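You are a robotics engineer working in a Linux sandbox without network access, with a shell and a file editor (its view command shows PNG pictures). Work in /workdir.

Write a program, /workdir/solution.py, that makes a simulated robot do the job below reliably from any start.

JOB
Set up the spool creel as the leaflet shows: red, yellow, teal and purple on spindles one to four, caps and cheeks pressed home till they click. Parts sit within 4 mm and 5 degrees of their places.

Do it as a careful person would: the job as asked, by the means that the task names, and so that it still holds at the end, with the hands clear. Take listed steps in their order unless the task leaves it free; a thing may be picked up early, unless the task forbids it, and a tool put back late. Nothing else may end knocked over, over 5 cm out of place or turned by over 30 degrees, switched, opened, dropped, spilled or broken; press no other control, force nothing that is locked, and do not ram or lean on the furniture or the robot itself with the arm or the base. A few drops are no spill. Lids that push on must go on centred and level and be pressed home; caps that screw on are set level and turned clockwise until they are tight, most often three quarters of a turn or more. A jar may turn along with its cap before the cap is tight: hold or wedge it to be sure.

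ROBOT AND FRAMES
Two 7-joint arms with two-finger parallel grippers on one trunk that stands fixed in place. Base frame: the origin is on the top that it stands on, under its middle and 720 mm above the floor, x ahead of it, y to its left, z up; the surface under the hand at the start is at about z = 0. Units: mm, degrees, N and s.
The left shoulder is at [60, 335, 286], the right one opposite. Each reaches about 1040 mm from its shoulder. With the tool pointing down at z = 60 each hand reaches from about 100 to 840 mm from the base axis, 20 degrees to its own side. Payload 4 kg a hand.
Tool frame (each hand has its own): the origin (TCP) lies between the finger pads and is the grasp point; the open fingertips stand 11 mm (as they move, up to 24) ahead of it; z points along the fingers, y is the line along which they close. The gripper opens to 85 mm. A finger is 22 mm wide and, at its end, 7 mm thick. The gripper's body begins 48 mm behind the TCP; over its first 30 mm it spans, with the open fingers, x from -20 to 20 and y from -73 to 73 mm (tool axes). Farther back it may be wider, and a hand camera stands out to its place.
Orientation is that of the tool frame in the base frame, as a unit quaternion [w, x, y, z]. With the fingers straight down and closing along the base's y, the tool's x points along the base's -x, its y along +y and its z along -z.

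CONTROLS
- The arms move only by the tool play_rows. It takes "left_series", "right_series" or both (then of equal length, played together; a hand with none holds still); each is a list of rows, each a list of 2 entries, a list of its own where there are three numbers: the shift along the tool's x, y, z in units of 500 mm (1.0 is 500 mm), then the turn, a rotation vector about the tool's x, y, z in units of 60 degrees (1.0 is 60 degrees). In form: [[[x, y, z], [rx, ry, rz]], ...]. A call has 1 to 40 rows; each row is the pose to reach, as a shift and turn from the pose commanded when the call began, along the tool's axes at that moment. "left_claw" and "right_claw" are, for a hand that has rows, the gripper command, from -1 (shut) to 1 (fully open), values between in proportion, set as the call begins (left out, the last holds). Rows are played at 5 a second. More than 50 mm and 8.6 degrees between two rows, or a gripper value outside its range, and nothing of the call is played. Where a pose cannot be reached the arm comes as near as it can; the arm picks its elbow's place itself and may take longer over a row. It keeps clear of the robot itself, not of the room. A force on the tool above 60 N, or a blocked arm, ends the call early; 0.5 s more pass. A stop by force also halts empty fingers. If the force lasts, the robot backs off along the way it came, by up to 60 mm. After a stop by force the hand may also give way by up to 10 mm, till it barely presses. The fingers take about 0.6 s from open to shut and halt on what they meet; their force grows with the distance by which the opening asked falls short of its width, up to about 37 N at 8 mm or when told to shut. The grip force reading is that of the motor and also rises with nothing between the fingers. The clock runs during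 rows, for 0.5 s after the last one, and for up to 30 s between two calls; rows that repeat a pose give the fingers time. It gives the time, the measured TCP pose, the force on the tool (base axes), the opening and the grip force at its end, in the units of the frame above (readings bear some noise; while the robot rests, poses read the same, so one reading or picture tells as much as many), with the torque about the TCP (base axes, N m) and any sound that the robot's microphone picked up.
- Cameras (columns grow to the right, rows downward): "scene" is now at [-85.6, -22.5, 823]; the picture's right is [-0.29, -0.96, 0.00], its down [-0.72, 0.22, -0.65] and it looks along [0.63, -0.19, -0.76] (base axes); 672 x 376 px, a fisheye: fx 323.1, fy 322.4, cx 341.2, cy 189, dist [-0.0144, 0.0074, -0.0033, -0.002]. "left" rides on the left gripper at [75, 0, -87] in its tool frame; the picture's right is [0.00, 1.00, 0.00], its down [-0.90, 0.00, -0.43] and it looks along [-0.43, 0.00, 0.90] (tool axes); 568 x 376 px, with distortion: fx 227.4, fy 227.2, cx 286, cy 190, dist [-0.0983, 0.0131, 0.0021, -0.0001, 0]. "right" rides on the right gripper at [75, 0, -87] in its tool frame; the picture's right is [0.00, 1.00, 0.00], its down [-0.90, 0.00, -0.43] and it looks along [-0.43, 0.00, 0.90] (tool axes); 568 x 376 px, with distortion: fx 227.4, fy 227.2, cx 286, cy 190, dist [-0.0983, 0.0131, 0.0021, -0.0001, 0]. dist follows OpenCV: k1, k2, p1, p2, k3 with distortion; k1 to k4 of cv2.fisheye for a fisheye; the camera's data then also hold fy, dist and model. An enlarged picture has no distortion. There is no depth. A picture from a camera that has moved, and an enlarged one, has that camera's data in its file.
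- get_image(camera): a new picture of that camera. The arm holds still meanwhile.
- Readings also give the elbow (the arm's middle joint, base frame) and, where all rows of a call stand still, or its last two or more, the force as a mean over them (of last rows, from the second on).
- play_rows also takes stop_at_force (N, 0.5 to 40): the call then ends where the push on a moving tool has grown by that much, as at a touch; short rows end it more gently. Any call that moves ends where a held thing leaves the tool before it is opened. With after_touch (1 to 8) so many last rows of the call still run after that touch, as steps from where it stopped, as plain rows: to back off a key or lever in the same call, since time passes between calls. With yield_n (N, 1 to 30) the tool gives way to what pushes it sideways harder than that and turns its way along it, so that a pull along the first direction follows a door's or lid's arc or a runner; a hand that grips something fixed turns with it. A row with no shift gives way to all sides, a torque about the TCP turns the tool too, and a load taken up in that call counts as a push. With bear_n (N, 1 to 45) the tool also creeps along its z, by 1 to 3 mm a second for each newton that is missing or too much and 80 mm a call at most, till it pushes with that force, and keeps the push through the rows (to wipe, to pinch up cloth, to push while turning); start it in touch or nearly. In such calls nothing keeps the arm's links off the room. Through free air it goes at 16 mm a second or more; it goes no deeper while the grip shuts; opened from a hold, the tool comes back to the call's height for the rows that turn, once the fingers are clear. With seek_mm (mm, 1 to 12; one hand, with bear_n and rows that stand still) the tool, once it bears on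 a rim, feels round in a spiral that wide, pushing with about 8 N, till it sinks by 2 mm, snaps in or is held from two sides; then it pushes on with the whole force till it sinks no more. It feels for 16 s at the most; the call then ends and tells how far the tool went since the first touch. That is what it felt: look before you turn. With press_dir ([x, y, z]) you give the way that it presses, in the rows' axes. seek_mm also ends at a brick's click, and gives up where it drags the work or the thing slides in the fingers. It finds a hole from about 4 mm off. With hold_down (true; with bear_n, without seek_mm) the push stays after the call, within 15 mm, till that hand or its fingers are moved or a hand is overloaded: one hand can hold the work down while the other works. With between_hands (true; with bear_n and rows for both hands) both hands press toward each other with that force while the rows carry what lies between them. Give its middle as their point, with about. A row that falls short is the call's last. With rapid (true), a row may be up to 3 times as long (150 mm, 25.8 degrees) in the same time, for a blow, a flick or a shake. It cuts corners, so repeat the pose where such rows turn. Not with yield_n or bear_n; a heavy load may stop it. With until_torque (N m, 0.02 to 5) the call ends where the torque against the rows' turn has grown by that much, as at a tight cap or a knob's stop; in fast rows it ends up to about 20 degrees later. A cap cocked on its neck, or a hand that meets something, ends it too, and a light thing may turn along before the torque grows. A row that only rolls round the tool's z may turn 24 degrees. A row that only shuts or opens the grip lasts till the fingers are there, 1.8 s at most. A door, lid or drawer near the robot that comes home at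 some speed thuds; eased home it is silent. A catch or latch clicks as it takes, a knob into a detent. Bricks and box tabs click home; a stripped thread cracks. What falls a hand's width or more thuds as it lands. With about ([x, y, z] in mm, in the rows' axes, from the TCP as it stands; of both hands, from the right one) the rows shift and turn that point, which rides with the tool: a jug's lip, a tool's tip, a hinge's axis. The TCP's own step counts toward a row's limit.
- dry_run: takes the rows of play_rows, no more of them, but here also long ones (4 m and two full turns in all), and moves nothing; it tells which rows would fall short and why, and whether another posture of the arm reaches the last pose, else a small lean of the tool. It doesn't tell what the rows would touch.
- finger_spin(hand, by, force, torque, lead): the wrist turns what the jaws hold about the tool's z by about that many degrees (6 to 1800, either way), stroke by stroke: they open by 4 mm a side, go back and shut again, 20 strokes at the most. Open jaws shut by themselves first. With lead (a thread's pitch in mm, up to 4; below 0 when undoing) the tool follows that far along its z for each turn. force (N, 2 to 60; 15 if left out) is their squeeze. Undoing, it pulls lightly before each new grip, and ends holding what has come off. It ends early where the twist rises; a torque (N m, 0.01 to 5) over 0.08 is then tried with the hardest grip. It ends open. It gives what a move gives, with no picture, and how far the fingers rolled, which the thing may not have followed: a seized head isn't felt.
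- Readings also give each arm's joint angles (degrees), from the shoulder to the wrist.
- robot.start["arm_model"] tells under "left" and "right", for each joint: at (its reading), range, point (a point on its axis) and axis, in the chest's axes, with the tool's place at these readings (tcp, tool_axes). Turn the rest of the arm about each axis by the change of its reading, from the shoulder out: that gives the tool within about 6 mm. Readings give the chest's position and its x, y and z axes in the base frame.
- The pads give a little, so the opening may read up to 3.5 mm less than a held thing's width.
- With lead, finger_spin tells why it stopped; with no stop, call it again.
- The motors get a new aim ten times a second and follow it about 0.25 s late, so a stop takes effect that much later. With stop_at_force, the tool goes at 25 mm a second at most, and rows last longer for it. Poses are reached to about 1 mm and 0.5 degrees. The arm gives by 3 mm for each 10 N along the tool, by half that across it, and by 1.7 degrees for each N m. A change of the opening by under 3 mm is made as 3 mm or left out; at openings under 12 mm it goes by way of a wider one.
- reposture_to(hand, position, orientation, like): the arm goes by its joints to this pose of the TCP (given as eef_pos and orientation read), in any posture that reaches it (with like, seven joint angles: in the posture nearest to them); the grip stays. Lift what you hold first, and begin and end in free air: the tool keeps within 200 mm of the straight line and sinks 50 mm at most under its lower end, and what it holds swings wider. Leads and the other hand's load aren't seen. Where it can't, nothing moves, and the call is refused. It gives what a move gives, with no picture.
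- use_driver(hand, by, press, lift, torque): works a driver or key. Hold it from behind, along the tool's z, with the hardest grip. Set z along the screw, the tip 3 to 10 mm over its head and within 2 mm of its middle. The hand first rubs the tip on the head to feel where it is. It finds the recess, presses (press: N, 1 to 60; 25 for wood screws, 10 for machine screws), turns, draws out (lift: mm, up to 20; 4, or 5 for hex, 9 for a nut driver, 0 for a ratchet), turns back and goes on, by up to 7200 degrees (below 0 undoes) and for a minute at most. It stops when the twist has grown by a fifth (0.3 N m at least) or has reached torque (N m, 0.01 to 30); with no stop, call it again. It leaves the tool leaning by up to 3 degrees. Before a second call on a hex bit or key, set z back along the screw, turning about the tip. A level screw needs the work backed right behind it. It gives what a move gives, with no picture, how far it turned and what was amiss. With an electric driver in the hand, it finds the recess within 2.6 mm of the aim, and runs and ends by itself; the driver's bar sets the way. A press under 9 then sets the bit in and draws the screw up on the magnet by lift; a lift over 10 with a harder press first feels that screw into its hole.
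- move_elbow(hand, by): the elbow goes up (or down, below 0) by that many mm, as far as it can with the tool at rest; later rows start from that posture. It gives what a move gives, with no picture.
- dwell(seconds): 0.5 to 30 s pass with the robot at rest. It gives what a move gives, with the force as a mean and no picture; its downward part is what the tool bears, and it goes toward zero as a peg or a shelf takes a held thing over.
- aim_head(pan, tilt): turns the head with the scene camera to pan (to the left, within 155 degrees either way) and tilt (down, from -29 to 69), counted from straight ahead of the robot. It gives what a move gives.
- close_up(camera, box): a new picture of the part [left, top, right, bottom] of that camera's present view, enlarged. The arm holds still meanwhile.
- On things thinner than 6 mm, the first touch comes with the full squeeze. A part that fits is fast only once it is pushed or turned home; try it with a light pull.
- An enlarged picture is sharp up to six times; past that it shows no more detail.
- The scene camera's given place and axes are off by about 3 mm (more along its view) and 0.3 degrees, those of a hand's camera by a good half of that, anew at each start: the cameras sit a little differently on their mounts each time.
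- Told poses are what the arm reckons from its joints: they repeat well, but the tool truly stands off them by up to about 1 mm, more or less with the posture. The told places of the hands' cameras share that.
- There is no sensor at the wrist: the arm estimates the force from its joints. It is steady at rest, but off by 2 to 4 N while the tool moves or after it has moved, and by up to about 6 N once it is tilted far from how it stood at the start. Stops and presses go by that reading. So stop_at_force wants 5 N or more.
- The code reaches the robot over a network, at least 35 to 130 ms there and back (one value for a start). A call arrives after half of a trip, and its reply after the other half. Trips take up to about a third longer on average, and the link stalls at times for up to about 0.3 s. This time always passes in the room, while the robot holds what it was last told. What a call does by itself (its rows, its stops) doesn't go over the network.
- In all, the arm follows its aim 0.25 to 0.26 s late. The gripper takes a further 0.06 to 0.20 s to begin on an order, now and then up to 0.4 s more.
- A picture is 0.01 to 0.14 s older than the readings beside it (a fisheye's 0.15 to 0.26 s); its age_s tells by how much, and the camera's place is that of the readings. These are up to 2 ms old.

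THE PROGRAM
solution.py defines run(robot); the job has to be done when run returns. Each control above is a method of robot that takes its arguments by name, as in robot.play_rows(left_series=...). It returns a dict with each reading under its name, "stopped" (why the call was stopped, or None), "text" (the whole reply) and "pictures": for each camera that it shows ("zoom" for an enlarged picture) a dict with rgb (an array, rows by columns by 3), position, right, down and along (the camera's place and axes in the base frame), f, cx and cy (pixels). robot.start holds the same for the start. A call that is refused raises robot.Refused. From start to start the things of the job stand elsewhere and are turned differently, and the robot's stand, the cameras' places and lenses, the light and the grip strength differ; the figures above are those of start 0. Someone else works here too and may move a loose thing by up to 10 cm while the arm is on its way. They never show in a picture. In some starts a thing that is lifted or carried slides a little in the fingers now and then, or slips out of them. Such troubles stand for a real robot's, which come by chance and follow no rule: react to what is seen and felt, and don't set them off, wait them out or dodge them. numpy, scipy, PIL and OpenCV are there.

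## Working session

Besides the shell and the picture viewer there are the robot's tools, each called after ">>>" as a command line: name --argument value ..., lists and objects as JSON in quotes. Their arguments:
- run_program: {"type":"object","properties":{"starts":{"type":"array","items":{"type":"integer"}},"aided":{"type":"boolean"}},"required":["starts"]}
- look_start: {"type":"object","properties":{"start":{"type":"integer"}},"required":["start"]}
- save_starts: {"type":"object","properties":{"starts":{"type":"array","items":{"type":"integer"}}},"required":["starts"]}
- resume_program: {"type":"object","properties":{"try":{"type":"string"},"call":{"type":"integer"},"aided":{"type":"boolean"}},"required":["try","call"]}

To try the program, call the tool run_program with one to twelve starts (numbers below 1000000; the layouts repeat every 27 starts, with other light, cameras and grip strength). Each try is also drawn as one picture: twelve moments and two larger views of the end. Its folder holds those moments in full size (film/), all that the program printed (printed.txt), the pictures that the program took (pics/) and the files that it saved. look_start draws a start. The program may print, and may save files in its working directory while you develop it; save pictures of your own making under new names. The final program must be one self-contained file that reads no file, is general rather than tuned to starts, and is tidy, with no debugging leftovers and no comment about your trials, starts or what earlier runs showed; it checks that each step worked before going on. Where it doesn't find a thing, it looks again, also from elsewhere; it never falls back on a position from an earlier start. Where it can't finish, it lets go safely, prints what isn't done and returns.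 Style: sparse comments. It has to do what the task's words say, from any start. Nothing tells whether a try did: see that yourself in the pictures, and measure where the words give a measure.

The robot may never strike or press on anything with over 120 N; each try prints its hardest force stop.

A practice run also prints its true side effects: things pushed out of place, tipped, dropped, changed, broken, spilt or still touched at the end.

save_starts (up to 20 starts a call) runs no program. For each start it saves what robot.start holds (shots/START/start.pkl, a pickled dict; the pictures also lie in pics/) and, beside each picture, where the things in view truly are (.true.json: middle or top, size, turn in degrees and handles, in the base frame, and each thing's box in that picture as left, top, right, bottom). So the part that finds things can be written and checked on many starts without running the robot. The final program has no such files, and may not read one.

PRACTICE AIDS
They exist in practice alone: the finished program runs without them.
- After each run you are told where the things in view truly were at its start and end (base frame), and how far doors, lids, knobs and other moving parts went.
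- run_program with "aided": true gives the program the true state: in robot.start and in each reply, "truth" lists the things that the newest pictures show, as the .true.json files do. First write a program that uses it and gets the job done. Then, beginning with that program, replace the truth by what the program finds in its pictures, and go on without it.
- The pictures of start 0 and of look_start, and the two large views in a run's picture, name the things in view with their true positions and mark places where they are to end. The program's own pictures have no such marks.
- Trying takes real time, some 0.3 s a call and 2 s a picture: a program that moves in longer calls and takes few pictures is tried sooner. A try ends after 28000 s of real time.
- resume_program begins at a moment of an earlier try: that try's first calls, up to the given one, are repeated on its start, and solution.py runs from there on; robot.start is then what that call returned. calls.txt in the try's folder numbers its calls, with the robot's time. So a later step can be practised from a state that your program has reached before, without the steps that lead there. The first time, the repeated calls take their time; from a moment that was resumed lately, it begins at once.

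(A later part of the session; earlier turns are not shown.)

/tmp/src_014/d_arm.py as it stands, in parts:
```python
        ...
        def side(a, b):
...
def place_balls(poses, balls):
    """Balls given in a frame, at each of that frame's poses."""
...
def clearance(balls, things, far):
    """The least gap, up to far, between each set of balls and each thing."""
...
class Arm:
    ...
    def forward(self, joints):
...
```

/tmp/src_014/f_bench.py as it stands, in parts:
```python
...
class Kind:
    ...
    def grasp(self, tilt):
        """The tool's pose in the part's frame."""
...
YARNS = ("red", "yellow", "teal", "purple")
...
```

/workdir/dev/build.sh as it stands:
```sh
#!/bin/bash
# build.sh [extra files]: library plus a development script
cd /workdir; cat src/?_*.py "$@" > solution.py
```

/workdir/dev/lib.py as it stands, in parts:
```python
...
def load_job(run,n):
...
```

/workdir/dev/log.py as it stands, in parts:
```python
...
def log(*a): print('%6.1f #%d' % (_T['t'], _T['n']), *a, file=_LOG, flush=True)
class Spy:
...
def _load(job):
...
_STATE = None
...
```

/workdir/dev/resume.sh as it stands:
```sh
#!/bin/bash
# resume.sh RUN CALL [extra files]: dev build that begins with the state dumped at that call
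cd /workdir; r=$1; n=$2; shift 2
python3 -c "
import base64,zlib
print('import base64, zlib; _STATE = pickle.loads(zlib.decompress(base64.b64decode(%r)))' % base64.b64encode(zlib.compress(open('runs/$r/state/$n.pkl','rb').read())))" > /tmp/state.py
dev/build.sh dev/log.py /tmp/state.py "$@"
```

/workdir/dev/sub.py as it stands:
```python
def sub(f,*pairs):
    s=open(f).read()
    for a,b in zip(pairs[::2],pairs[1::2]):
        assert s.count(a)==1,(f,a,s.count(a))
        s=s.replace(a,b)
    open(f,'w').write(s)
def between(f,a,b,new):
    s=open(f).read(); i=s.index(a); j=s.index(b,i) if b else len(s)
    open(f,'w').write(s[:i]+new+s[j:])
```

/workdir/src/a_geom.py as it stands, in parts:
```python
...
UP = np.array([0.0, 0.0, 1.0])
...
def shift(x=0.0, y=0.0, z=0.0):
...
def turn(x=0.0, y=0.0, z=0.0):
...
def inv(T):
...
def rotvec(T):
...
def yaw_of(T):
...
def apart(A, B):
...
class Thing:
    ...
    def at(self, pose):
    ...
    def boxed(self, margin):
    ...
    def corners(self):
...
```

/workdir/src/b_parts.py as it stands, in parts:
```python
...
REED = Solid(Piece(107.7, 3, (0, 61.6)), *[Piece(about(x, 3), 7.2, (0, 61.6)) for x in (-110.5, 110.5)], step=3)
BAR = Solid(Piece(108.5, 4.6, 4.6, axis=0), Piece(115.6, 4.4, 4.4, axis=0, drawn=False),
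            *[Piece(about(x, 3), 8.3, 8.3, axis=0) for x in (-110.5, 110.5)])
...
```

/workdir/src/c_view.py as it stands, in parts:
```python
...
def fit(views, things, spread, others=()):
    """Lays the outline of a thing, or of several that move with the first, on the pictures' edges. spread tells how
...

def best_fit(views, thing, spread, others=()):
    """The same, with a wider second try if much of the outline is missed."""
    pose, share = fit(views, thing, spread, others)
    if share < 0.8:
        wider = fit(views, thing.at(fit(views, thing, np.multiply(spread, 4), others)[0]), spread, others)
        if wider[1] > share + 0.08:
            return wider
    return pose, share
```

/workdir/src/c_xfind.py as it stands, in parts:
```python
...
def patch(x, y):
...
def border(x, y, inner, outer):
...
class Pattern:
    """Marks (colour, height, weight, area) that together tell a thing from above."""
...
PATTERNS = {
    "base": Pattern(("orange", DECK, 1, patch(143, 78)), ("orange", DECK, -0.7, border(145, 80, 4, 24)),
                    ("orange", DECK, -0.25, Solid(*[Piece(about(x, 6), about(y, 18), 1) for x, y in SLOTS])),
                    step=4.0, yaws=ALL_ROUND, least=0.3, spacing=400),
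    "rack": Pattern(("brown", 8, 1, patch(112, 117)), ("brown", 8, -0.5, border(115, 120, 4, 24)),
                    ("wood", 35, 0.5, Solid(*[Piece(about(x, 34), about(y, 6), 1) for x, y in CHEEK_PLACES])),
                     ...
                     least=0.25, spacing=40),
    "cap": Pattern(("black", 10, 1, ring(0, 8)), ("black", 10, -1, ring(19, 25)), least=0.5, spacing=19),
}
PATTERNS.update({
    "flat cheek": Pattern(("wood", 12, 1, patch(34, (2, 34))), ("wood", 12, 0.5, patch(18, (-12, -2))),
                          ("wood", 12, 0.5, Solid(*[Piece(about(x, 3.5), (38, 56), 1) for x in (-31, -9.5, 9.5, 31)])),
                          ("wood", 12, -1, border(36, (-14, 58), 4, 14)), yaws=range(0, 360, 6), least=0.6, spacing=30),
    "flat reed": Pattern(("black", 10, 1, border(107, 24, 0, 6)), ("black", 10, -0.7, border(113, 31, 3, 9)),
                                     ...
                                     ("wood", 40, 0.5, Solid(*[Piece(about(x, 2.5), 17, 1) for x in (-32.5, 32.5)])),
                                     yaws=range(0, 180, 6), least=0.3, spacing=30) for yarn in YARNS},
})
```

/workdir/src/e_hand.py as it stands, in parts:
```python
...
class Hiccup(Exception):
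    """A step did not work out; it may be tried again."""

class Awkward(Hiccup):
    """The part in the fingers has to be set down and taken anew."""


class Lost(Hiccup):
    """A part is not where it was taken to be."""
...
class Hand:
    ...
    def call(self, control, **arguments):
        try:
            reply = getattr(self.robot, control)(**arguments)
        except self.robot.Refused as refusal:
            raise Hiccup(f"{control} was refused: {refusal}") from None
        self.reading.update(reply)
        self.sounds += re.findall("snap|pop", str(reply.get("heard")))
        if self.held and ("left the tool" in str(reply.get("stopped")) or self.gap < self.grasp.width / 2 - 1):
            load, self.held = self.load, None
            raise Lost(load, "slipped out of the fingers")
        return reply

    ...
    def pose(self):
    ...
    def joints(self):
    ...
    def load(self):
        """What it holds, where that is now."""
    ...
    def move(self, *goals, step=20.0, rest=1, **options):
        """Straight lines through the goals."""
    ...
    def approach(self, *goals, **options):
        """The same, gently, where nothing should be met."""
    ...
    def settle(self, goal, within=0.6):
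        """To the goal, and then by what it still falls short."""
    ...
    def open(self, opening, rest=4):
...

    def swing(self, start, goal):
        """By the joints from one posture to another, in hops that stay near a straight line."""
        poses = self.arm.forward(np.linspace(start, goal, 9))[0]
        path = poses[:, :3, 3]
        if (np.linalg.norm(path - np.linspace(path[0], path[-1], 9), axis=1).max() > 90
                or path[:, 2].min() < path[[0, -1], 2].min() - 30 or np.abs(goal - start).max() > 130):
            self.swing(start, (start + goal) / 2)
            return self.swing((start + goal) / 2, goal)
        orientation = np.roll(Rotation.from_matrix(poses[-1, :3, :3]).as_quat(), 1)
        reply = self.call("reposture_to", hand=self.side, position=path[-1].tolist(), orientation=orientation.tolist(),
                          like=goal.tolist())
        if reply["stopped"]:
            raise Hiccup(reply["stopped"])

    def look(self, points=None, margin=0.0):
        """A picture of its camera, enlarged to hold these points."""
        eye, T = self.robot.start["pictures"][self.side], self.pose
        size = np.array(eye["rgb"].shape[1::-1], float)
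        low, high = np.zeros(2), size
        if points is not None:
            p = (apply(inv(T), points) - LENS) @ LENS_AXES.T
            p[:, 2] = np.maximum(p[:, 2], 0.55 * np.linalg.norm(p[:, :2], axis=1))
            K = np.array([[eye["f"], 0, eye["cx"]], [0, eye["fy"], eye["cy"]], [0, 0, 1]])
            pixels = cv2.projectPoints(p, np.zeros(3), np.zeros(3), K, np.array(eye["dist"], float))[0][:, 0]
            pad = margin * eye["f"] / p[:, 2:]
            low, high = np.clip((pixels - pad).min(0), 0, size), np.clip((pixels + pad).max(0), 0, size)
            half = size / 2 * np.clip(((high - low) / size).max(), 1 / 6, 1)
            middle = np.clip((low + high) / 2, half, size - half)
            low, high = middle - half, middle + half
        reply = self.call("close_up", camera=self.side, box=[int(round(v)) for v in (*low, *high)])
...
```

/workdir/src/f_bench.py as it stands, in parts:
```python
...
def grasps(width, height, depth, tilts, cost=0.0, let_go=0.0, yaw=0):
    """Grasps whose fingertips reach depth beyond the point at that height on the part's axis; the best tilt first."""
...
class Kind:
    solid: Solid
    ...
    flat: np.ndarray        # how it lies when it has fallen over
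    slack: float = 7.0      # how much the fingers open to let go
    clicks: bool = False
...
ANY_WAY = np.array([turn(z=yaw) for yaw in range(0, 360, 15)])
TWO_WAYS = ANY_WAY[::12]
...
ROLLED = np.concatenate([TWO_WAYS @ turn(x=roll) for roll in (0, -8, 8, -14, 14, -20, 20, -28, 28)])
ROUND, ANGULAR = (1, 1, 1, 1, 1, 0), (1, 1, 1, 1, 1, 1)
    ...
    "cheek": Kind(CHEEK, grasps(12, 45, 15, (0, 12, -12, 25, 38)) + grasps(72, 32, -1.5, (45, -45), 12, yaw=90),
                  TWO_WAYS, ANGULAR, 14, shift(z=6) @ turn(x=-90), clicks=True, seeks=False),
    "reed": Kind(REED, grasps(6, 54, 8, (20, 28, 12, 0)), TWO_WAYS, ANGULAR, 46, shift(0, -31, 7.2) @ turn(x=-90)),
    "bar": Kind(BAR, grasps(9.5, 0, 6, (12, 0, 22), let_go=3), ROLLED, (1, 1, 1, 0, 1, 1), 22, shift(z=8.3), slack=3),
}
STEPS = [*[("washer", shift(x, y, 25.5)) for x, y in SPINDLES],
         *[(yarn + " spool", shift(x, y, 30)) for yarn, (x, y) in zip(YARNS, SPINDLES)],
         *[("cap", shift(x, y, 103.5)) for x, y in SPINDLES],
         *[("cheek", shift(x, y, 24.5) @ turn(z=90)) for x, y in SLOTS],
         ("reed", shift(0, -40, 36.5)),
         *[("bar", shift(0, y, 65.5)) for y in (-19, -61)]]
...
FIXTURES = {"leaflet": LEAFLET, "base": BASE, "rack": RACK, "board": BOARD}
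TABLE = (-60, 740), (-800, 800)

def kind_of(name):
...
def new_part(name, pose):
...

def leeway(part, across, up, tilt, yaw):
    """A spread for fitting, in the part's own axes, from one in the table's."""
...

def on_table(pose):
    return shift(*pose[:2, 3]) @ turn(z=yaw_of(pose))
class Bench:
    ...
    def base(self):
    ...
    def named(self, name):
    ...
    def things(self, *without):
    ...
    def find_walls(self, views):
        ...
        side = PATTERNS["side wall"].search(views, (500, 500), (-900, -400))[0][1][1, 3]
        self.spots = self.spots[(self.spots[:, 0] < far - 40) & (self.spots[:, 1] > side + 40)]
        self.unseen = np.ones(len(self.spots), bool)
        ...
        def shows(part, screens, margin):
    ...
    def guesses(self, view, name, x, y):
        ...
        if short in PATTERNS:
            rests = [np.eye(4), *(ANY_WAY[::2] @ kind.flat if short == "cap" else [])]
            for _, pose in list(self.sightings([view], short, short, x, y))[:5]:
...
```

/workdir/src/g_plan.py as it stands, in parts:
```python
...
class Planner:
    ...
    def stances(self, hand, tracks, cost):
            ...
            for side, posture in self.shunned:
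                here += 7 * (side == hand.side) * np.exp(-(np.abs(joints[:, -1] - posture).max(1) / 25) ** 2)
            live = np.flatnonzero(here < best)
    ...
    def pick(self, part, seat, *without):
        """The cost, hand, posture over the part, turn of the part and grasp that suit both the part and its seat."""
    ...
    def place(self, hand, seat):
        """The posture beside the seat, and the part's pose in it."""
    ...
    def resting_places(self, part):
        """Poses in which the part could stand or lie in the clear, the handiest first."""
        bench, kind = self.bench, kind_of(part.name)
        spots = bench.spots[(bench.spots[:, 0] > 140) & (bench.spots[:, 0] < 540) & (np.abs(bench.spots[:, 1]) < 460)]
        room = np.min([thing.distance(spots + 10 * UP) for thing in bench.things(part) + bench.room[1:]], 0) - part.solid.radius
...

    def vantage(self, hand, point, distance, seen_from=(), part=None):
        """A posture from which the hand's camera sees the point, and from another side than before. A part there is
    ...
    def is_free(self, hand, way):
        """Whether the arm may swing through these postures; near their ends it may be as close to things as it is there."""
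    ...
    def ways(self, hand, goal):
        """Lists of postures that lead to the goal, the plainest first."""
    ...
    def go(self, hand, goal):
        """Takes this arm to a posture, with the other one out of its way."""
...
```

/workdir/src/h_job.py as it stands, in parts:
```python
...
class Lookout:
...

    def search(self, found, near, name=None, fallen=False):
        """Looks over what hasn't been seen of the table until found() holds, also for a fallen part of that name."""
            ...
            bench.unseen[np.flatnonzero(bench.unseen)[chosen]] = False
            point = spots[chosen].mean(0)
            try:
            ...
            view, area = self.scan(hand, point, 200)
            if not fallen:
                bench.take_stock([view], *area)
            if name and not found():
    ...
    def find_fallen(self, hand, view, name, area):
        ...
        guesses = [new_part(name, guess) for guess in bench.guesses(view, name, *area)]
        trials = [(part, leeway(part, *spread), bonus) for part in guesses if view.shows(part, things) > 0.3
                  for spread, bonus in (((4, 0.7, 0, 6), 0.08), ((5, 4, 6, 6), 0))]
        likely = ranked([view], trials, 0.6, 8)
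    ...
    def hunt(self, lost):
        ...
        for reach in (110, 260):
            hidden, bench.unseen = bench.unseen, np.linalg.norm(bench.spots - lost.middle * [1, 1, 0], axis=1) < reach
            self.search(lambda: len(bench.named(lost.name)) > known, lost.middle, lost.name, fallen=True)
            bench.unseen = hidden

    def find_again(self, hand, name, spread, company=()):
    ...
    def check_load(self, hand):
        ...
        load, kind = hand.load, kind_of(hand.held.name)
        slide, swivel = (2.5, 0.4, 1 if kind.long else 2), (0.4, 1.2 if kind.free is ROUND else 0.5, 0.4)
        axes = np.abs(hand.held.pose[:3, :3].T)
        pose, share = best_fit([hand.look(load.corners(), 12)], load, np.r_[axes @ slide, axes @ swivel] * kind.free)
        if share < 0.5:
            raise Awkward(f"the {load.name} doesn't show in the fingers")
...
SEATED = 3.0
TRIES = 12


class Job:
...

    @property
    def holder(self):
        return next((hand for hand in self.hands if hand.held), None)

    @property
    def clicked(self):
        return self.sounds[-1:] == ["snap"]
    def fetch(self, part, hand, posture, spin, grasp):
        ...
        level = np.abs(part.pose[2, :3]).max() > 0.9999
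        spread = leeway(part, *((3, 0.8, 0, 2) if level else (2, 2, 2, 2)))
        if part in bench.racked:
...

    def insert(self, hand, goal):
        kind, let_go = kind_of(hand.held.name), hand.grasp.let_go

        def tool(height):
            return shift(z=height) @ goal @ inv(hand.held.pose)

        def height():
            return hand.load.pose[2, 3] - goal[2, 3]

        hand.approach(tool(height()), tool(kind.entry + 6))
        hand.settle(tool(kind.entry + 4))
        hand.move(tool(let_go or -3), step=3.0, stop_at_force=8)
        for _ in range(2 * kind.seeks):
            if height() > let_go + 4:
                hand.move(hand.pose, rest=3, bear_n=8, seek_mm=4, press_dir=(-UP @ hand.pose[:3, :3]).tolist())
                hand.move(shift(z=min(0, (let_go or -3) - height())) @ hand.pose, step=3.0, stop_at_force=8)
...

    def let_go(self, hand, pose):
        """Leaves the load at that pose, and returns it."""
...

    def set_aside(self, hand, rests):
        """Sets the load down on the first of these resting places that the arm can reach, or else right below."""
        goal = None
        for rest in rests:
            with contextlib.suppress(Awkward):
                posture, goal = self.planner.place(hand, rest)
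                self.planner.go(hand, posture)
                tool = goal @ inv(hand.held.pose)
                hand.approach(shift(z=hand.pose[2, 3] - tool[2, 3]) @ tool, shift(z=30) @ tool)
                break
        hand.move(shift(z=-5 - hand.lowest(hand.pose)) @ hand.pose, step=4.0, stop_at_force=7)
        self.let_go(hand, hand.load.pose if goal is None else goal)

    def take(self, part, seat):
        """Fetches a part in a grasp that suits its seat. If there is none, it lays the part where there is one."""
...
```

View /tmp/m.png

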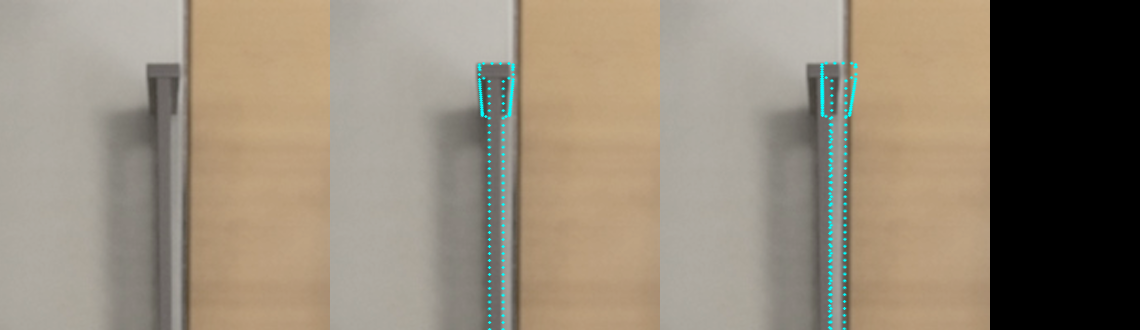

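```bash
cd /workdir; cat > dev/t5.py <<'E'
from lib import *
for s in (9,10,13,15,16,17,18,19):
    run=f'022_start{s}'; n=max(int(os.path.basename(f)[:-4]) for f in glob.glob(f'/workdir/runs/{run}/state/*'))
    b=load_job(run,n).bench
    print(s,'far',b.room[3].solid.low[0]+10,'side',b.room[4].solid.high[1]-3,{k:t.pose[:2,3].round().tolist() for k,t in b.fixtures.items()})
E
dev/py dev/t5.py; ls runs/022_start10/pics | head -n 8; dev/py dev/mont.py /tmp/m.png 2 0.85 $(for s in 10 18 13 17; do ls runs/022_start$s/pics/*scene*.png | sed -n 2p; done)
```

```text
9 far 748.0 side -788.0 {'leaflet': [574.0, -160.0], 'base': [342.0, -174.0], 'rack': [254.0, -494.0], 'board': [328.0, 212.0]}
10 far 732.0 side -784.0 {'leaflet': [582.0, -184.0], 'base': [331.0, -171.0], 'rack': [304.0, -517.0], 'board': [380.0, 200.0]}
13 far 736.0 side -692.0 {'leaflet': [598.0, -96.0], 'base': [273.0, -117.0], 'rack': [297.0, -409.0], 'board': [308.0, 296.0]}
15 far 756.0 side -696.0 {'leaflet': [562.0, -148.0], 'base': [290.0, -54.0], 'rack': [304.0, -377.0], 'board': [324.0, 308.0]}
16 far 752.0 side -700.0 {'leaflet': [590.0, -64.0], 'base': [260.0, -103.0], 'rack': [279.0, -399.0], 'board': [392.0, 312.0]}
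17 far 744.0 side -588.0 {'leaflet': [598.0, 8.0], 'base': [202.0, 21.0], 'rack': [299.0, -316.0], 'board': [212.0, 424.0]}
18 far 696.0 side -444.0 {'leaflet': [538.0, 108.0], 'base': [270.0, 177.0], 'rack': [240.0, -117.0], 'board': [168.0, 520.0]}
19 far 748.0 side -596.0 {'leaflet': [606.0, -12.0], 'base': [226.0, -40.0], 'rack': [322.0, -289.0], 'board': [320.0, 412.0]}
000_left.json
000_left.png
000_right.json
000_right.png
000_scene.json
000_scene.png
007_scene.json
007_scene.png
```

View /tmp/m.png

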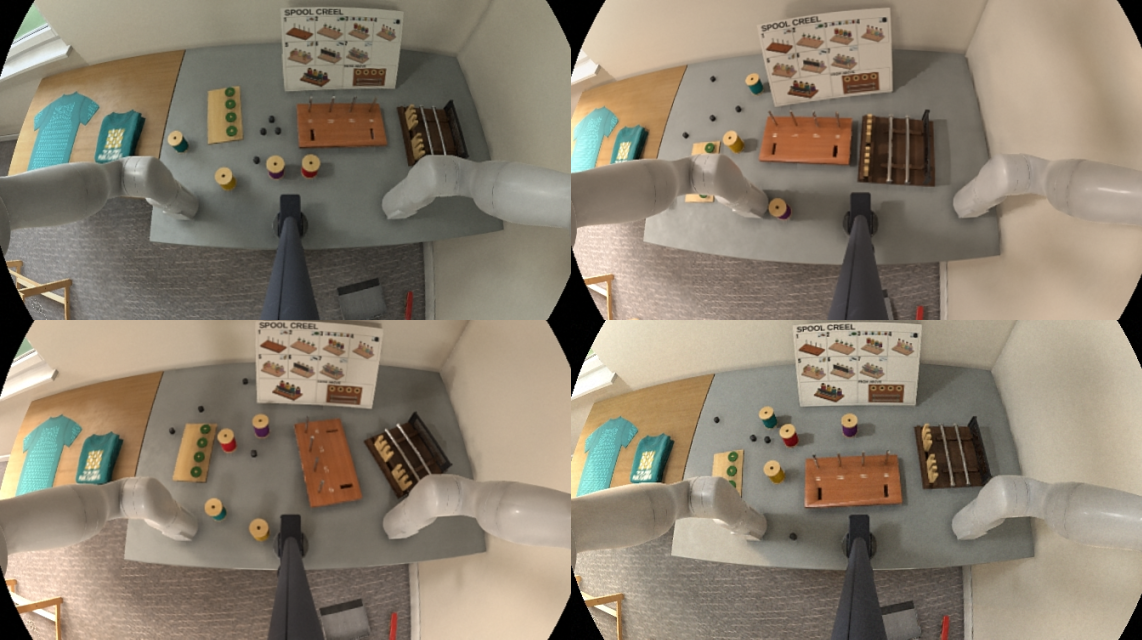

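```bash
cd /workdir; grep -E "#(200) +play" runs/022_start10/log.txt | cut -c1-130; sed -n 199,203p runs/022_start10/calls.txt | cut -c1-330; grep -n -i "refus" runs/022_start10/calls.txt | cut -c1-300 | head -n 12; grep -h -B1 REFUSED runs/0{19,20,21}*/log.txt | cut -c1-150 | head
```

```text
 397.8 #200    play r fetch 8 {} [522.4  54.  184.9] q [ 56  65  13  30  18 105  58] F [0.9 1.3 1.4] gap 50.1 28.7  
199 395.7 s play_rows
200 397.8 s play_rows
201 401.9 s reposture_to
202 404.1 s reposture_to
203 407.2 s reposture_to
 554.9 #284    repo r travel 0 {} [228.1 234.2 577.9] q [ 76  22   4  37  -2  89 -88] F [-1.1  0.6  1. ] gap 64.8 0.1  
 554.9 #284 REFUSED reposture_to it found no way there; nothing moved
--
 885.6 #441    repo r travel 0 {} [389.9 339.7 434.3] q [63 46  2 22 -4 82 66] F [-1.5  0.6 -0.6] gap 20.3 31.8  
 885.6 #441 REFUSED reposture_to it found no way there; nothing moved
```

```bash
cd /workdir; ls runs/022_start10/state | sort -n | tr '\n' ' '; cat > /tmp/x.py <<'E'
def run(robot):
    spy = Spy(robot)
    spy.start = {**robot.start, **_STATE['start'], 'pictures': {k: {**p, 'rgb': np.zeros(p['rgb'], 'u1')} for k, p in _STATE['pictures'].items()}}
    job = Job(spy); _load(job); h = job.hands[1]
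    start, goal = h.joints, np.array([48, 32, 72, 127, -62, 80, -28.])
    def rep(q):
        T = h.arm.forward(q[None])[0][0]
        try:
            h.call('reposture_to', hand='right', position=T[:3, 3].tolist(), orientation=np.roll(Rotation.from_matrix(T[:3, :3]).as_quat(), 1).tolist(), like=q.tolist())
            print('ok', q.round(), T[:3, 3].round(), h.joints.round()); return True
        except Hiccup as e: print('no', q.round(), T[:3, 3].round())
    for t in (1, .8, .6, .4, .2, .1, .05):
        if rep(start + (goal - start) * t): break
    for t in np.arange(t + .1, 1.01, .1):
        if not rep(start + (goal - start) * t):
            T = inv(h.pose) @ h.arm.forward((start + (goal - start) * t)[None])[0][0]
            print(robot.dry_run(right_series=[[(T[:3, 3] / 500).tolist(), (rotvec(T) / 60).tolist()]])['text'][:400])
E
dev/resume.sh 022_start10 $(ls runs/022_start10/state | sed 's/.pkl//' | sort -n | awk '$1<186' | tail -n 1) /tmp/x.py
```

```text
0.pkl 51.pkl 76.pkl 100.pkl 124.pkl 148.pkl 175.pkl 213.pkl 234.pkl 265.pkl 296.pkl 339.pkl 369.pkl 400.pkl 433.pkl 
```

>>> resume_program --try "022_start10" --call 200

```text
start 10: the program ran to its end; ended at 405 s after 4 calls; force stops 0; side effects: cr spool teal is still touched; picture: runs/023_start10/film.png
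truly, at the start (base frame, mm): creel base middle [332.0, -171.0, 58.0], turned -88.0 degrees; felt brake washer middle [308.0, 192.0, 19.0], turned -82.0 degrees; red yarn spool middle [175.0, -60.0, 35.0], turned -172.0 degrees; felt brake washer middle [362.0, 199.0, 19.0], turned -82.0 degrees; yellow yarn spool middle [136.0, 192.0, 35.0], turned -55.0 degrees; felt brake washer middle [415.0, 207.0, 19.0], turned -82.0 degrees; teal yarn spool middle [262.0, 368.0, 35.0], turned -140.0 degrees; felt brake washer middle [469.0, 214.0, 19.0], turned -82.0 degrees; purple yarn spool middle [173.0, 42.0, 35.0], turned 171.0 degrees; tension bar middle [304.0, -487.0, 21.0], turned -89.0 degrees; tension bar middle [305.0, -542.0, 21.0], turned -89.0 degrees; reed middle [306.0, -598.0, 47.0], turned 1.0 degrees; stop cap middle [209.0, 105.0, 10.0], turned 88.0 degrees; stop cap middle [310.0, 88.0, 10.0], turned 116.0 degrees; stop cap middle [356.0, 61.0, 10.0], turned 15.0 degrees; stop cap middle [313.0, 39.0, 10.0], turned 51.0 degrees
truly, at the end (base frame, mm): creel base middle [332.0, -171.0, 58.0], turned -88.0 degrees; felt brake washer middle [382.0, -275.0, 28.0], turned -108.0 degrees; red yarn spool middle [376.0, -66.0, 65.0], turned -125.0 degrees; felt brake washer middle [379.0, -205.0, 28.0], turned -157.0 degrees; yellow yarn spool middle [378.0, -134.0, 65.0], turned -94.0 degrees; felt brake washer middle [376.0, -64.0, 28.0], turned -139.0 degrees; teal yarn spool middle [370.0, -165.0, 171.0], turned -14.0 degrees; felt brake washer middle [378.0, -134.0, 28.0], turned -157.0 degrees; purple yarn spool middle [173.0, 42.0, 35.0], turned 171.0 degrees; tension bar middle [304.0, -487.0, 21.0], turned -89.0 degrees; reed middle [306.0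, -598.0, 47.0], turned 1.0 degrees; stop cap middle [209.0, 105.0, 10.0], turned 88.0 degrees; stop cap middle [310.0, 88.0, 10.0], turned 116.0 degrees; stop cap middle [356.0, 61.0, 10.0], turned 15.0 degrees; stop cap middle [313.0, 39.0, 10.0], turned 51.0 degrees; slotted cheek middle [239.0, -419.0, 43.0], turned -89.0 degrees
no [ 48.  32.  72. 127. -62.  80. -28.] [ 370. -169.  182.]
ok [ 50.  39.  60. 108. -46.  85. -11.] [ 367. -156.  167.] [ 48.  37.  56. 108. -44.  83. -13.]
ok [ 49.  35.  66. 117. -54.  82. -19.] [ 365. -161.  173.] [ 47.  34.  63. 117. -53.  80. -21.]
ok [ 48.  32.  72. 127. -62.  80. -28.] [ 370. -169.  182.] [ 47.  30.  69. 127. -61.  78. -29.]
```

```bash
cd /workdir; cat > dev/t6.py <<'E'
from lib import *
import re
R={}
for d in sorted(glob.glob('/workdir/runs/019_*')+glob.glob('/workdir/runs/020_*')):
    L=open(d+'/log.txt').read().split('\n')
    for i,l in enumerate(L):
        m=re.search(r'fit (\d+) check_load\* (.*) share (\S+) moved \[(.*?)\] at \[(.*?)\] (\S+) err \[(.*?)\]',l)
        if m and 'check_load' not in L[i+1] and 'check_load' not in L[i-1]:
            b=[re.search(r'base share.* err \[(.*?)\]',x) for x in L[i+1:i+4]]; b=[x for x in b if x]
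            if not b: continue
            f=lambda s:np.array([float(x) for x in s.split()])
            Rz=turn(z=float(m[6]))[:3,:3]; e=(f(m[7])-f(b[-1][1]))@Rz
            R.setdefault(m[2].split()[-1],[]).append(np.r_[e,e-f(m[4])[:3]])
for k,v in R.items():
    v=np.array(v); print(k,len(v),'fit rms',np.sqrt((v[:,:3]**2).mean(0)),'prior rms',np.sqrt((v[:,3:]**2).mean(0)),'half',np.sqrt((((v[:,3:]+v[:,:3])/2)**2).mean(0)))
print(np.array(R['cheek']))
E
dev/py dev/t6.py
```

```text
washer 24 fit rms [0.46 0.53 0.97] prior rms [1.   0.79 0.64] half [0.58 0.58 0.77]
spool 23 fit rms [0.61 0.48 0.86] prior rms [0.91 0.62 0.59] half [0.63 0.43 0.65]
cap 24 fit rms [0.88 0.49 1.43] prior rms [0.97 0.89 0.84] half [0.84 0.58 0.86]
reed 5 fit rms [1.06 0.53 0.55] prior rms [0.99 0.63 0.48] half [0.98 0.58 0.45]
bar 9 fit rms [1.24 0.71 1.06] prior rms [1.23 0.91 0.97] half [1.15 0.78 1.01]
cheek 2 fit rms [ 30.91 156.78  89.76] prior rms [ 31.   156.68  89.73] half [ 30.95 156.73  89.75]
[[  1.26  -0.53  -0.4    1.82  -0.74  -1.88]
 [ 43.69 221.73 126.94  43.81 221.58 126.89]]
```

```bash
cd /workdir; cat > /tmp/e.py <<'E'
import sys; sys.path.insert(0,'/workdir/dev')
from sub import *
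# refusals
sub('src/e_hand.py','''class Awkward(Hiccup):''','''class Refusal(Hiccup):
    """The robot won't make a move."""


class Awkward(Hiccup):''','raise Hiccup(f"{control} was refused','raise Refusal(f"{control} was refused')
between('src/e_hand.py','    def swing(','    def look(','''    def swing(self, start, goal):
        """By the joints from one posture to another, in hops that stay near a straight line."""
        poses = self.arm.forward(np.linspace(start, goal, 9))[0]
        path, span = poses[:, :3, 3], np.abs(goal - start).max()
        bulge = np.linalg.norm(path - np.linspace(path[0], path[-1], 9), axis=1).max()
        if bulge < 90 and path[:, 2].min() > path[[0, -1], 2].min() - 30 and span < 130:
            orientation = np.roll(Rotation.from_matrix(poses[-1, :3, :3]).as_quat(), 1)
            with contextlib.suppress(*[Refusal] * (span > 20)):
                reply = self.call("reposture_to", hand=self.side, position=path[-1].tolist(),
                                  orientation=orientation.tolist(), like=goal.tolist())
                if reply["stopped"]:
                    raise Hiccup(reply["stopped"])
                return
        self.swing(start, (start + goal) / 2)
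        self.swing((start + goal) / 2, goal)

''')
sub('src/e_hand.py','[Refusal] * (span > 20)','[Refusal] * int(span > 20)')
sub('src/g_plan.py','here += 7 * (side','here += 12 * (side')
# fits
between('src/c_view.py','def best_fit(',None,'''def best_fit(views, thing, spread, others=()):
    """The same, with a narrower and a wider try if much of the outline is missed."""
    pose, share = fit(views, thing, spread, others)
    if share < 0.85:
        pose, share = max((pose, share), fit(views, thing, np.multiply(spread, 0.2), others), key=lambda found: found[1])
    if share < 0.8:
        wider = fit(views, thing.at(fit(views, thing, np.multiply(spread, 4), others)[0]), spread, others)
        if wider[1] > share + 0.08:
            return wider
    return pose, share
''')
# kinds
between('src/f_bench.py','    slack: float = 7.0','    @property\n    def long','''    hop: float = 2.5        # the step in which it feels for the way in
    slide: tuple = (2.5, 0.4, 2)    # how it may shift in the fingers: along them, across and down
    slack: float = 7.0      # how much the fingers open to let go
    clicks: bool = False

''')
sub('src/f_bench.py','turn(x=-90), clicks=True, seeks=False)','turn(x=-90), hop=1.4, slide=(1.2, 0.4, 1.5), clicks=True)',
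'''    "reed": Kind(REED, grasps(6, 54, 8, (20, 28, 12, 0)), TWO_WAYS, ANGULAR, 46, shift(0, -31, 7.2) @ turn(x=-90)),
    "bar": Kind(BAR, grasps(9.5, 0, 6, (12, 0, 22), let_go=3), ROLLED, (1, 1, 1, 0, 1, 1), 22, shift(z=8.3), slack=3),
''','''    "reed": Kind(REED, grasps(6, 48, 14, (20, 28, 12, 0)),
                 TWO_WAYS, ANGULAR, 46, shift(0, -31, 7.2) @ turn(x=-90), hop=2, slide=(1, 0.4, 5)),
    "bar": Kind(BAR, grasps(9.5, 0, 6, (12, 0, 22), let_go=3),
                ROLLED, (1, 1, 1, 0, 1, 1), 22, shift(z=8.3), hop=2, slide=(2.5, 0.4, 1), slack=3),
''',
'''    @property
    def long(self):''','''    @property
    def upright(self):
        return shift(z=-self.solid.low[2])

    @property
    def long(self):''',
'self.spots[(self.spots[:, 0] < far - 40) & (self.spots[:, 1] > side + 40)]','self.spots[(self.spots[:, 0] < far - 40) & (np.abs(self.spots[:, 1] - side - WIDTH / 2) < WIDTH / 2 - 20)]',
'TABLE = (-60, 740), (-800, 800)','TABLE, WIDTH = ((-60, 740), (-800, 800)), 1236',
'rests = [np.eye(4), *(ANY_WAY','rests = [kind.upright, *(ANY_WAY')
between('src/f_bench.py','def leeway(','def on_table','''def leeway(part, shifts, turns, axes=np.eye(3)):
    """A spread for fitting in the part's own axes, from one along and about other axes."""
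    shares = (axes @ part.pose[:3, :3]).T ** 2
    return np.sqrt(np.r_[shares @ np.square(shifts), shares @ np.square(turns)]) * kind_of(part.name).free


''')
sub('src/c_xfind.py','''least=0.5, spacing=19),
}
PATTERNS.update({
''','''least=0.5, spacing=19),
    "cheek": Pattern(("wood", 55, 1, patch(34, 5)), ("wood", 55, -1, border(36, 6, 12, 20)),
                     yaws=range(0, 180, 6), least=0.4, spacing=30),
    "reed": Pattern(("black", 58, 1, patch(112, 2.5)), ("black", 58, -1, border(113, 3, 5, 11)),
                    yaws=range(180), least=0.25, spacing=12),
''','''for yarn in YARNS},
})''','''for yarn in YARNS},
}''')
between('src/g_plan.py','        spots = bench.spots[(bench.spots[:, 0] > 140)','    def vantage','''        low, high = bench.spots.min(0) + [140, 70, -1], bench.spots.max(0) - [140, 70, -1]
        spots = bench.spots[np.all((bench.spots > low) & (bench.spots < high), axis=1)]
        others, rests = bench.things(part) + bench.room[1:], []
        for lie in (kind.upright, kind.flat):
            turns = ANY_WAY[:1] if kind.free is ROUND and lie[2, 2] else ANY_WAY[:12 if lie[2, 2] else 24:3]
            poses = np.array([shift(*spot) @ T @ lie for spot in spots for T in turns])
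            room = clearance(place_balls(poses, part.boxed(0).solid.balls), others, 70).min(1)
            worth = room - np.linalg.norm(poses[:, :3, 3] - part.middle, axis=1) / 25 - np.abs(poses[:, 1, 3]) / 15
            chosen = []
            for pose in poses[room > 15][np.argsort(-worth[room > 15])]:
                if all(apart(pose, other) > 110 or np.linalg.norm(rotvec(inv(other) @ pose)) > 1 for other in chosen):
                    chosen.append(pose)
            rests += chosen[:8 * len(turns)]
        return rests

''')
sub('src/h_job.py','''leeway(part, *spread), bonus) for part in guesses if view.shows(part, things) > 0.3
                  for spread, bonus in (((4, 0.7, 0, 6), 0.08), ((5, 4, 6, 6), 0))]''','''leeway(part, shifts, turns), bonus) for part in guesses if view.shows(part, things) > 0.3
                  for shifts, turns, bonus in (((4, 4, 0.7), (0, 0, 6), 0.08), ((5, 5, 4), (6, 6, 6), 0))]''',
'''        slide, swivel = (2.5, 0.4, 1 if kind.long else 2), (0.4, 1.2 if kind.free is ROUND else 0.5, 0.4)
        axes = np.abs(hand.held.pose[:3, :3].T)
        pose, share = best_fit([hand.look(load.corners(), 12)], load, np.r_[axes @ slide, axes @ swivel] * kind.free)
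''','''        across, swivel = hand.pose[:3, 1], (0.4, 1.2 if kind.free is ROUND else 0.5, 0.4)
        spread = leeway(load, kind.slide, swivel, np.array([np.cross(across, UP), across, UP]))
        pose, share = best_fit([hand.look(load.corners(), 12)], load, spread)
''',
'spread = leeway(part, *((3, 0.8, 0, 2) if level else (2, 2, 2, 2)))','spread = leeway(part, (3, 3, 0.8), (0, 0, 2)) if level else leeway(part, (2, 2, 2), (2, 2, 2))')
between('src/h_job.py','    def insert(','    def let_go(','''    def insert(self, hand, goal):
        """Lowers the load gently into its seat; if it lands on the rim, it tries again a little to each side."""
        kind, let_go = kind_of(hand.held.name), hand.grasp.let_go
        seated = goal @ inv(hand.held.pose)
        hand.approach(shift(z=hand.pose[2, 3] - seated[2, 3]) @ seated, shift(z=kind.entry + 6) @ seated)
        for hop in HOPS:
            tool = shift(*goal[:2, :2] @ hop * kind.hop) @ seated
            hand.settle(shift(z=kind.entry + 4) @ tool)
            hand.move(shift(z=let_go or -3) @ tool, step=3.0, stop_at_force=8)
            if hand.pose[2, 3] - seated[2, 3] < max(let_go + 4, 0.4 * kind.entry):
                return
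            hand.move(shift(z=5) @ hand.pose)
        raise Awkward(f"the {hand.held.name} doesn't find its way in")

''')
sub('src/h_job.py','TRIES = 12\n','TRIES = 12\nHOPS = [(0, 0), (1, 0), (-1, 0), (0, 1), (0, -1), (1, 1), (-1, -1), (1, -1), (-1, 1)]\n')
between('src/h_job.py','    def set_aside(','    def take(','''    def set_aside(self, hand, rests):
        """Sets the load down on the first of these resting places that the arm can reach."""
        for rest in rests:
            with contextlib.suppress(Awkward):
                posture, goal = self.planner.place(hand, rest)
                self.planner.go(hand, posture)
                tool = goal @ inv(hand.held.pose)
                hand.approach(shift(z=hand.pose[2, 3] - tool[2, 3]) @ tool, shift(z=30) @ tool)
                hand.move(shift(z=-5) @ tool, step=4.0, stop_at_force=7)
                return self.let_go(hand, goal)
        raise Hiccup(f"there is no place to set the {hand.held.name} down")

''')
E
python3 /tmp/e.py; cat > dev/t7.py <<'E'
from lib import *
for run,n in (('022_start10',433),('022_start18',408)):
  job=load_job(run,n); b=job.bench; b.spots=b.spots[np.abs(b.spots[:,1]-(b.room[4].solid.high[1]-3)-618)<598]
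  for name in ('reed','cheek','cap','red spool','bar'):
    t=time.process_time(); r=job.planner.resting_places(new_part(name,b.base.pose)); print(name,len(r),round(time.process_time()-t,1),[(*p[:2,3].astype(int).tolist(),round(yaw_of(p))) for p in r[:7]])
  print(job.planner.pick(b.named('reed')[0],b.base.pose@STEPS[14][1])[0])
E
dev/py dev/t7.py
```

```text
reed 44 0.4 [(160, 0, 90), (160, -120, 90), (160, 120, 90), (320, 80, 0), (160, 120, 135), (200, 0, 45), (200, 80, 0)]
cheek 64 0.3 [(160, 0, 90), (200, 40, 45), (160, -120, 90), (360, 80, 0), (200, 80, 135), (200, 80, 0), (160, 120, 90)]
cap 16 0.0 [(160, 0, 0), (160, -120, 0), (400, 80, 0), (240, 80, 0), (160, -240, 0), (160, 160, 0), (520, 120, 0)]
red spool 16 0.0 [(200, 80, 0), (160, -80, 0), (160, -200, 0), (400, 80, 0), (160, 200, 0), (520, -520, 0), (520, 120, 0)]
bar 60 0.1 [(160, 0, 90), (160, -120, 90), (160, 120, 90), (320, 80, 0), (160, 0, 45), (200, 80, 0), (160, 120, 135)]
3.201507143683993Traceback (most recent call last):
  File "/workdir/dev/t7.py", line 3, in <module>
    job=load_job(run,n); b=job.bench; b.spots=b.spots[np.abs(b.spots[:,1]-(b.room[4].solid.high[1]-3)-618)<598]
  File "/workdir/dev/lib.py", line 69, in load_job
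    d=pickle.load(open(f'/workdir/runs/{run}/state/{n}.pkl','rb'))
                  ~~~~^^^^^^^^^^^^^^^^^^^^^^^^^^^^^^^^^^^^^^^^^^^
FileNotFoundError: [Errno 2] No such file or directory: '/workdir/runs/022_start18/state/408.pkl'
```

```bash
cd /workdir; cat > /tmp/e.py <<'E'
import sys; sys.path.insert(0,'/workdir/dev')
from sub import *
between('src/h_job.py','    def search(','            point = spots[chosen]','''    def search(self, found, near, name=None, reach=None):
        """Looks over the table until found() holds, also for a fallen part of that name: over all that is within
        reach of a place, or else over what hasn't been seen yet."""
        bench = self.bench
        left = np.linalg.norm(bench.spots - near * [1, 1, 0], axis=1) < reach if reach else bench.unseen
        while not found() and left.any():
            spots = bench.spots[left]
            crowd = np.linalg.norm(spots[:, None] - spots, axis=2) < 150
            chosen = crowd[(np.minimum(crowd.sum(1), 20) / (200 + np.linalg.norm(spots - near, axis=1))).argmax()]
            left[np.flatnonzero(left)[chosen]] = False
''')
sub('src/h_job.py','            if not fallen:\n','            if not reach:\n','''            hidden, bench.unseen = bench.unseen, np.linalg.norm(bench.spots - lost.middle * [1, 1, 0], axis=1) < reach
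            self.search(lambda: len(bench.named(lost.name)) > known, lost.middle, lost.name, fallen=True)
            bench.unseen = hidden
''','''            self.search(lambda: len(bench.named(lost.name)) > known, lost.middle, lost.name, reach)
''')
sub('src/g_plan.py','(bench.spots < high), axis=1)]','(bench.spots < high), axis=1) & ~bench.unseen]')
E
python3 /tmp/e.py
cat > dev/err.py <<'E'
_rng = np.random.default_rng(1); _aim = Job.aim; _done = set()
def _aim2(self, hand, seat):
    goal = _aim(self, hand, seat)
    if id(seat) in _done: return goal
    _done.add(id(seat))
    size = dict(washer=3.5, spool=4, cap=3.5, cheek=2.2, reed=3, bar=3.5)[hand.held.name.split()[-1]]
    a = _rng.uniform(0, 7) ; e = size * np.array([np.cos(a), np.sin(a)])
    log('ERR', hand.held.name, e @ goal[:2, :2])
    return shift(*e) @ goal
Job.aim = _aim2
_run1 = run
def run(robot):
    global _rng
    _rng = np.random.default_rng(int(abs(robot.start['left_eef_pos'][0] * 10))); _run1(robot)
E
cat > dev/drop.py <<'E'
_rng = None; _travel = Planner.travel; _done = set(); _P = dict(washer=.3, spool=.5, cap=.3, cheek=.6, reed=0, bar=.6)
def _travel2(self, hand, goal):
    n = len(self.bench.placed)
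    if hand.held and n not in _done:
        _done.add(n)
        if _rng.uniform() < _P[hand.held.name.split()[-1]]:
            way = next(w for w in self.ways(hand, goal) if self.is_free(hand, w))
            q = np.concatenate([np.linspace(a, b, 10)[1:] for a, b in zip(way, way[1:])]); k = _rng.integers(len(q))
            _travel(self, hand, q[k]); load, hand.held = hand.load, None
            log('DROP', load.name, load.middle); hand.open(hand.gap + 20, rest=3); hand.open(0)
            raise Lost(load, 'was dropped')
    return _travel(self, hand, goal)
Planner.travel = _travel2
_run1 = run
def run(robot):
    global _rng
    _rng = np.random.default_rng(int(abs(robot.start['left_eef_pos'][0] * 10))); _run1(robot)
E
dev/build.sh dev/log.py dev/err.py
```

```text
(no output)
```

>>> run_program --starts '[10,19,3]' --aided true

```text
start 10: the program ran to its end; ended at 1341 s after 831 calls; force stops 0; side effects: none; picture: runs/024_start10/film.png
truly, at the start (base frame, mm): creel base middle [332.0, -171.0, 58.0], turned -88.0 degrees; felt brake washer middle [308.0, 192.0, 19.0], turned -82.0 degrees; red yarn spool middle [175.0, -60.0, 35.0], turned -172.0 degrees; felt brake washer middle [362.0, 199.0, 19.0], turned -82.0 degrees; yellow yarn spool middle [136.0, 192.0, 35.0], turned -55.0 degrees; felt brake washer middle [415.0, 207.0, 19.0], turned -82.0 degrees; teal yarn spool middle [262.0, 368.0, 35.0], turned -140.0 degrees; felt brake washer middle [469.0, 214.0, 19.0], turned -82.0 degrees; purple yarn spool middle [173.0, 42.0, 35.0], turned 171.0 degrees; tension bar middle [304.0, -487.0, 21.0], turned -89.0 degrees; tension bar middle [305.0, -542.0, 21.0], turned -89.0 degrees; reed middle [306.0, -598.0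, 47.0], turned 1.0 degrees; stop cap middle [209.0, 105.0, 10.0], turned 88.0 degrees; stop cap middle [310.0, 88.0, 10.0], turned 116.0 degrees; stop cap middle [356.0, 61.0, 10.0], turned 15.0 degrees; stop cap middle [313.0, 39.0, 10.0], turned 51.0 degrees
truly, at the end (base frame, mm): creel base middle [332.0, -175.0, 58.0], turned -88.0 degrees; felt brake washer middle [383.0, -278.0, 28.0], turned -108.0 degrees; red yarn spool middle [374.0, -68.0, 65.0], turned -124.0 degrees; felt brake washer middle [380.0, -208.0, 28.0], turned 161.0 degrees; yellow yarn spool middle [378.0, -137.0, 65.0], turned 145.0 degrees; felt brake washer middle [376.0, -69.0, 28.0], turned -138.0 degrees; teal yarn spool middle [382.0, -208.0, 65.0], turned -93.0 degrees; felt brake washer middle [377.0, -138.0, 28.0], turned -159.0 degrees; purple yarn spool middle [384.0, -279.0, 65.0], turned 85.0 degrees; tension bar middle [313.0, -177.0, 66.0], turned 2.0 degrees; tension bar middle [271.0, -178.0, 66.0], turned 2.0 degrees; reed middle [292.0, -178.0, 68.0], turned 92.0 degrees; stop cap middle [375.0, -68.0, 113.0], turned 16.0 degrees; stop cap middle [378.0, -138.0, 113.0], turned 57.0 degrees; stop cap middle [381.0, -208.0, 113.0], turned 0.0 degrees; stop cap middle [384.0, -278.0, 113.0], turned -21.0 degrees
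The creel is set up.
sim 1341 s, 831 calls, cpu 41

start 19: the program ran to its end; ended at 1417 s after 797 calls; force stops 0; side effects: none; picture: runs/024_start19/film.png
truly, at the start (base frame, mm): creel base middle [227.0, -40.0, 58.0], turned 0.0 degrees; felt brake washer middle [239.0, 410.0, 19.0], turned -90.0 degrees; red yarn spool middle [341.0, 122.0, 35.0], turned -135.0 degrees; felt brake washer middle [293.0, 410.0, 19.0], turned -90.0 degrees; yellow yarn spool middle [174.0, 318.0, 35.0], turned -63.0 degrees; felt brake washer middle [347.0, 410.0, 19.0], turned -90.0 degrees; teal yarn spool middle [378.0, 275.0, 35.0], turned -19.0 degrees; felt brake washer middle [401.0, 411.0, 19.0], turned -90.0 degrees; purple yarn spool middle [261.0, 294.0, 35.0], turned -73.0 degrees; tension bar middle [321.0, -264.0, 21.0], turned -87.0 degrees; tension bar middle [323.0, -319.0, 21.0], turned -87.0 degrees; reed middle [326.0, -374.0, 47.0], turned 3.0 degrees; stop cap middle [465.0, 552.0, 10.0], turned 92.0 degrees; stop cap middle [493.0, 507.0, 10.0], turned 102.0 degrees; stop cap middle [188.0, 94.0, 10.0], turned 141.0 degrees; slotted cheek middle [252.0, -198.0, 43.0], turned -87.0 degrees
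truly, at the end (base frame, mm): creel base middle [226.0, -39.0, 58.0], turned 0.0 degrees; felt brake washer middle [261.0, 8.0, 28.0], turned -179.0 degrees; red yarn spool middle [121.0, 8.0, 65.0], turned -92.0 degrees; felt brake washer middle [121.0, 8.0, 28.0], turned -117.0 degrees; yellow yarn spool middle [192.0, 8.0, 65.0], turned -33.0 degrees; felt brake washer middle [191.0, 8.0, 28.0], turned 6.0 degrees; teal yarn spool middle [260.0, 7.0, 65.0], turned 54.0 degrees; felt brake washer middle [331.0, 8.0, 28.0], turned -135.0 degrees; purple yarn spool middle [331.0, 9.0, 65.0], turned -58.0 degrees; tension bar middle [226.0, -58.0, 66.0], turned -90.0 degrees; tension bar middle [225.0, -100.0, 66.0], turned -90.0 degrees; reed middle [227.0, -80.0, 68.0], turned 0.0 degrees; stop cap middle [191.0, 8.0, 113.0], turned -73.0 degrees; stop cap middle [261.0, 8.0, 113.0], turned 2.0 degrees; stop cap middle [331.0, 8.0, 113.0], turned 96.0 degrees; stop cap middle [121.0, 8.0, 113.0], turned 114.0 degrees
The creel is set up.
sim 1417 s, 797 calls, cpu 41

start 3: the program ran to its end; ended at 1213 s after 734 calls; force stops 0; side effects: none; picture: runs/024_start3/film.png
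truly, at the start (base frame, mm): creel base middle [338.0, 94.0, 58.0], turned -90.0 degrees; felt brake washer middle [244.0, 462.0, 19.0], turned -90.0 degrees; red yarn spool middle [179.0, 242.0, 35.0], turned 104.0 degrees; felt brake washer middle [298.0, 462.0, 19.0], turned -90.0 degrees; yellow yarn spool middle [264.0, 338.0, 35.0], turned 65.0 degrees; felt brake washer middle [352.0, 462.0, 19.0], turned -90.0 degrees; teal yarn spool middle [171.0, 117.0, 35.0], turned -57.0 degrees; felt brake washer middle [406.0, 462.0, 19.0], turned -90.0 degrees; purple yarn spool middle [262.0, 611.0, 35.0], turned -137.0 degrees; tension bar middle [271.0, -238.0, 21.0], turned -76.0 degrees; tension bar middle [284.0, -291.0, 21.0], turned -76.0 degrees; reed middle [297.0, -345.0, 47.0], turned 14.0 degrees; stop cap middle [338.0, 300.0, 10.0], turned -146.0 degrees; stop cap middle [369.0, 369.0, 10.0], turned -12.0 degrees; stop cap middle [362.0, 609.0, 10.0], turned -31.0 degrees; stop cap middle [586.0, 420.0, 10.0], turned 137.0 degrees
truly, at the end (base frame, mm): creel base middle [339.0, 94.0, 58.0], turned -89.0 degrees; felt brake washer middle [385.0, 128.0, 28.0], turned -179.0 degrees; red yarn spool middle [385.0, 198.0, 65.0], turned 60.0 degrees; felt brake washer middle [386.0, 59.0, 28.0], turned 103.0 degrees; yellow yarn spool middle [385.0, 129.0, 65.0], turned 67.0 degrees; felt brake washer middle [387.0, -11.0, 28.0], turned 150.0 degrees; teal yarn spool middle [387.0, 59.0, 65.0], turned -101.0 degrees; felt brake washer middle [384.0, 200.0, 28.0], turned -57.0 degrees; purple yarn spool middle [387.0, -10.0, 65.0], turned 119.0 degrees; tension bar middle [320.0, 95.0, 66.0], turned 1.0 degrees; tension bar middle [278.0, 92.0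, 66.0], turned -179.0 degrees; reed middle [299.0, 95.0, 68.0], turned 91.0 degrees; stop cap middle [387.0, -11.0, 113.0], turned -160.0 degrees; stop cap middle [385.0, 199.0, 113.0], turned -72.0 degrees; stop cap middle [386.0, 59.0, 113.0], turned -120.0 degrees; stop cap middle [385.0, 129.0, 113.0], turned 123.0 degrees
The creel is set up.
sim 1213 s, 734 calls, cpu 37
```

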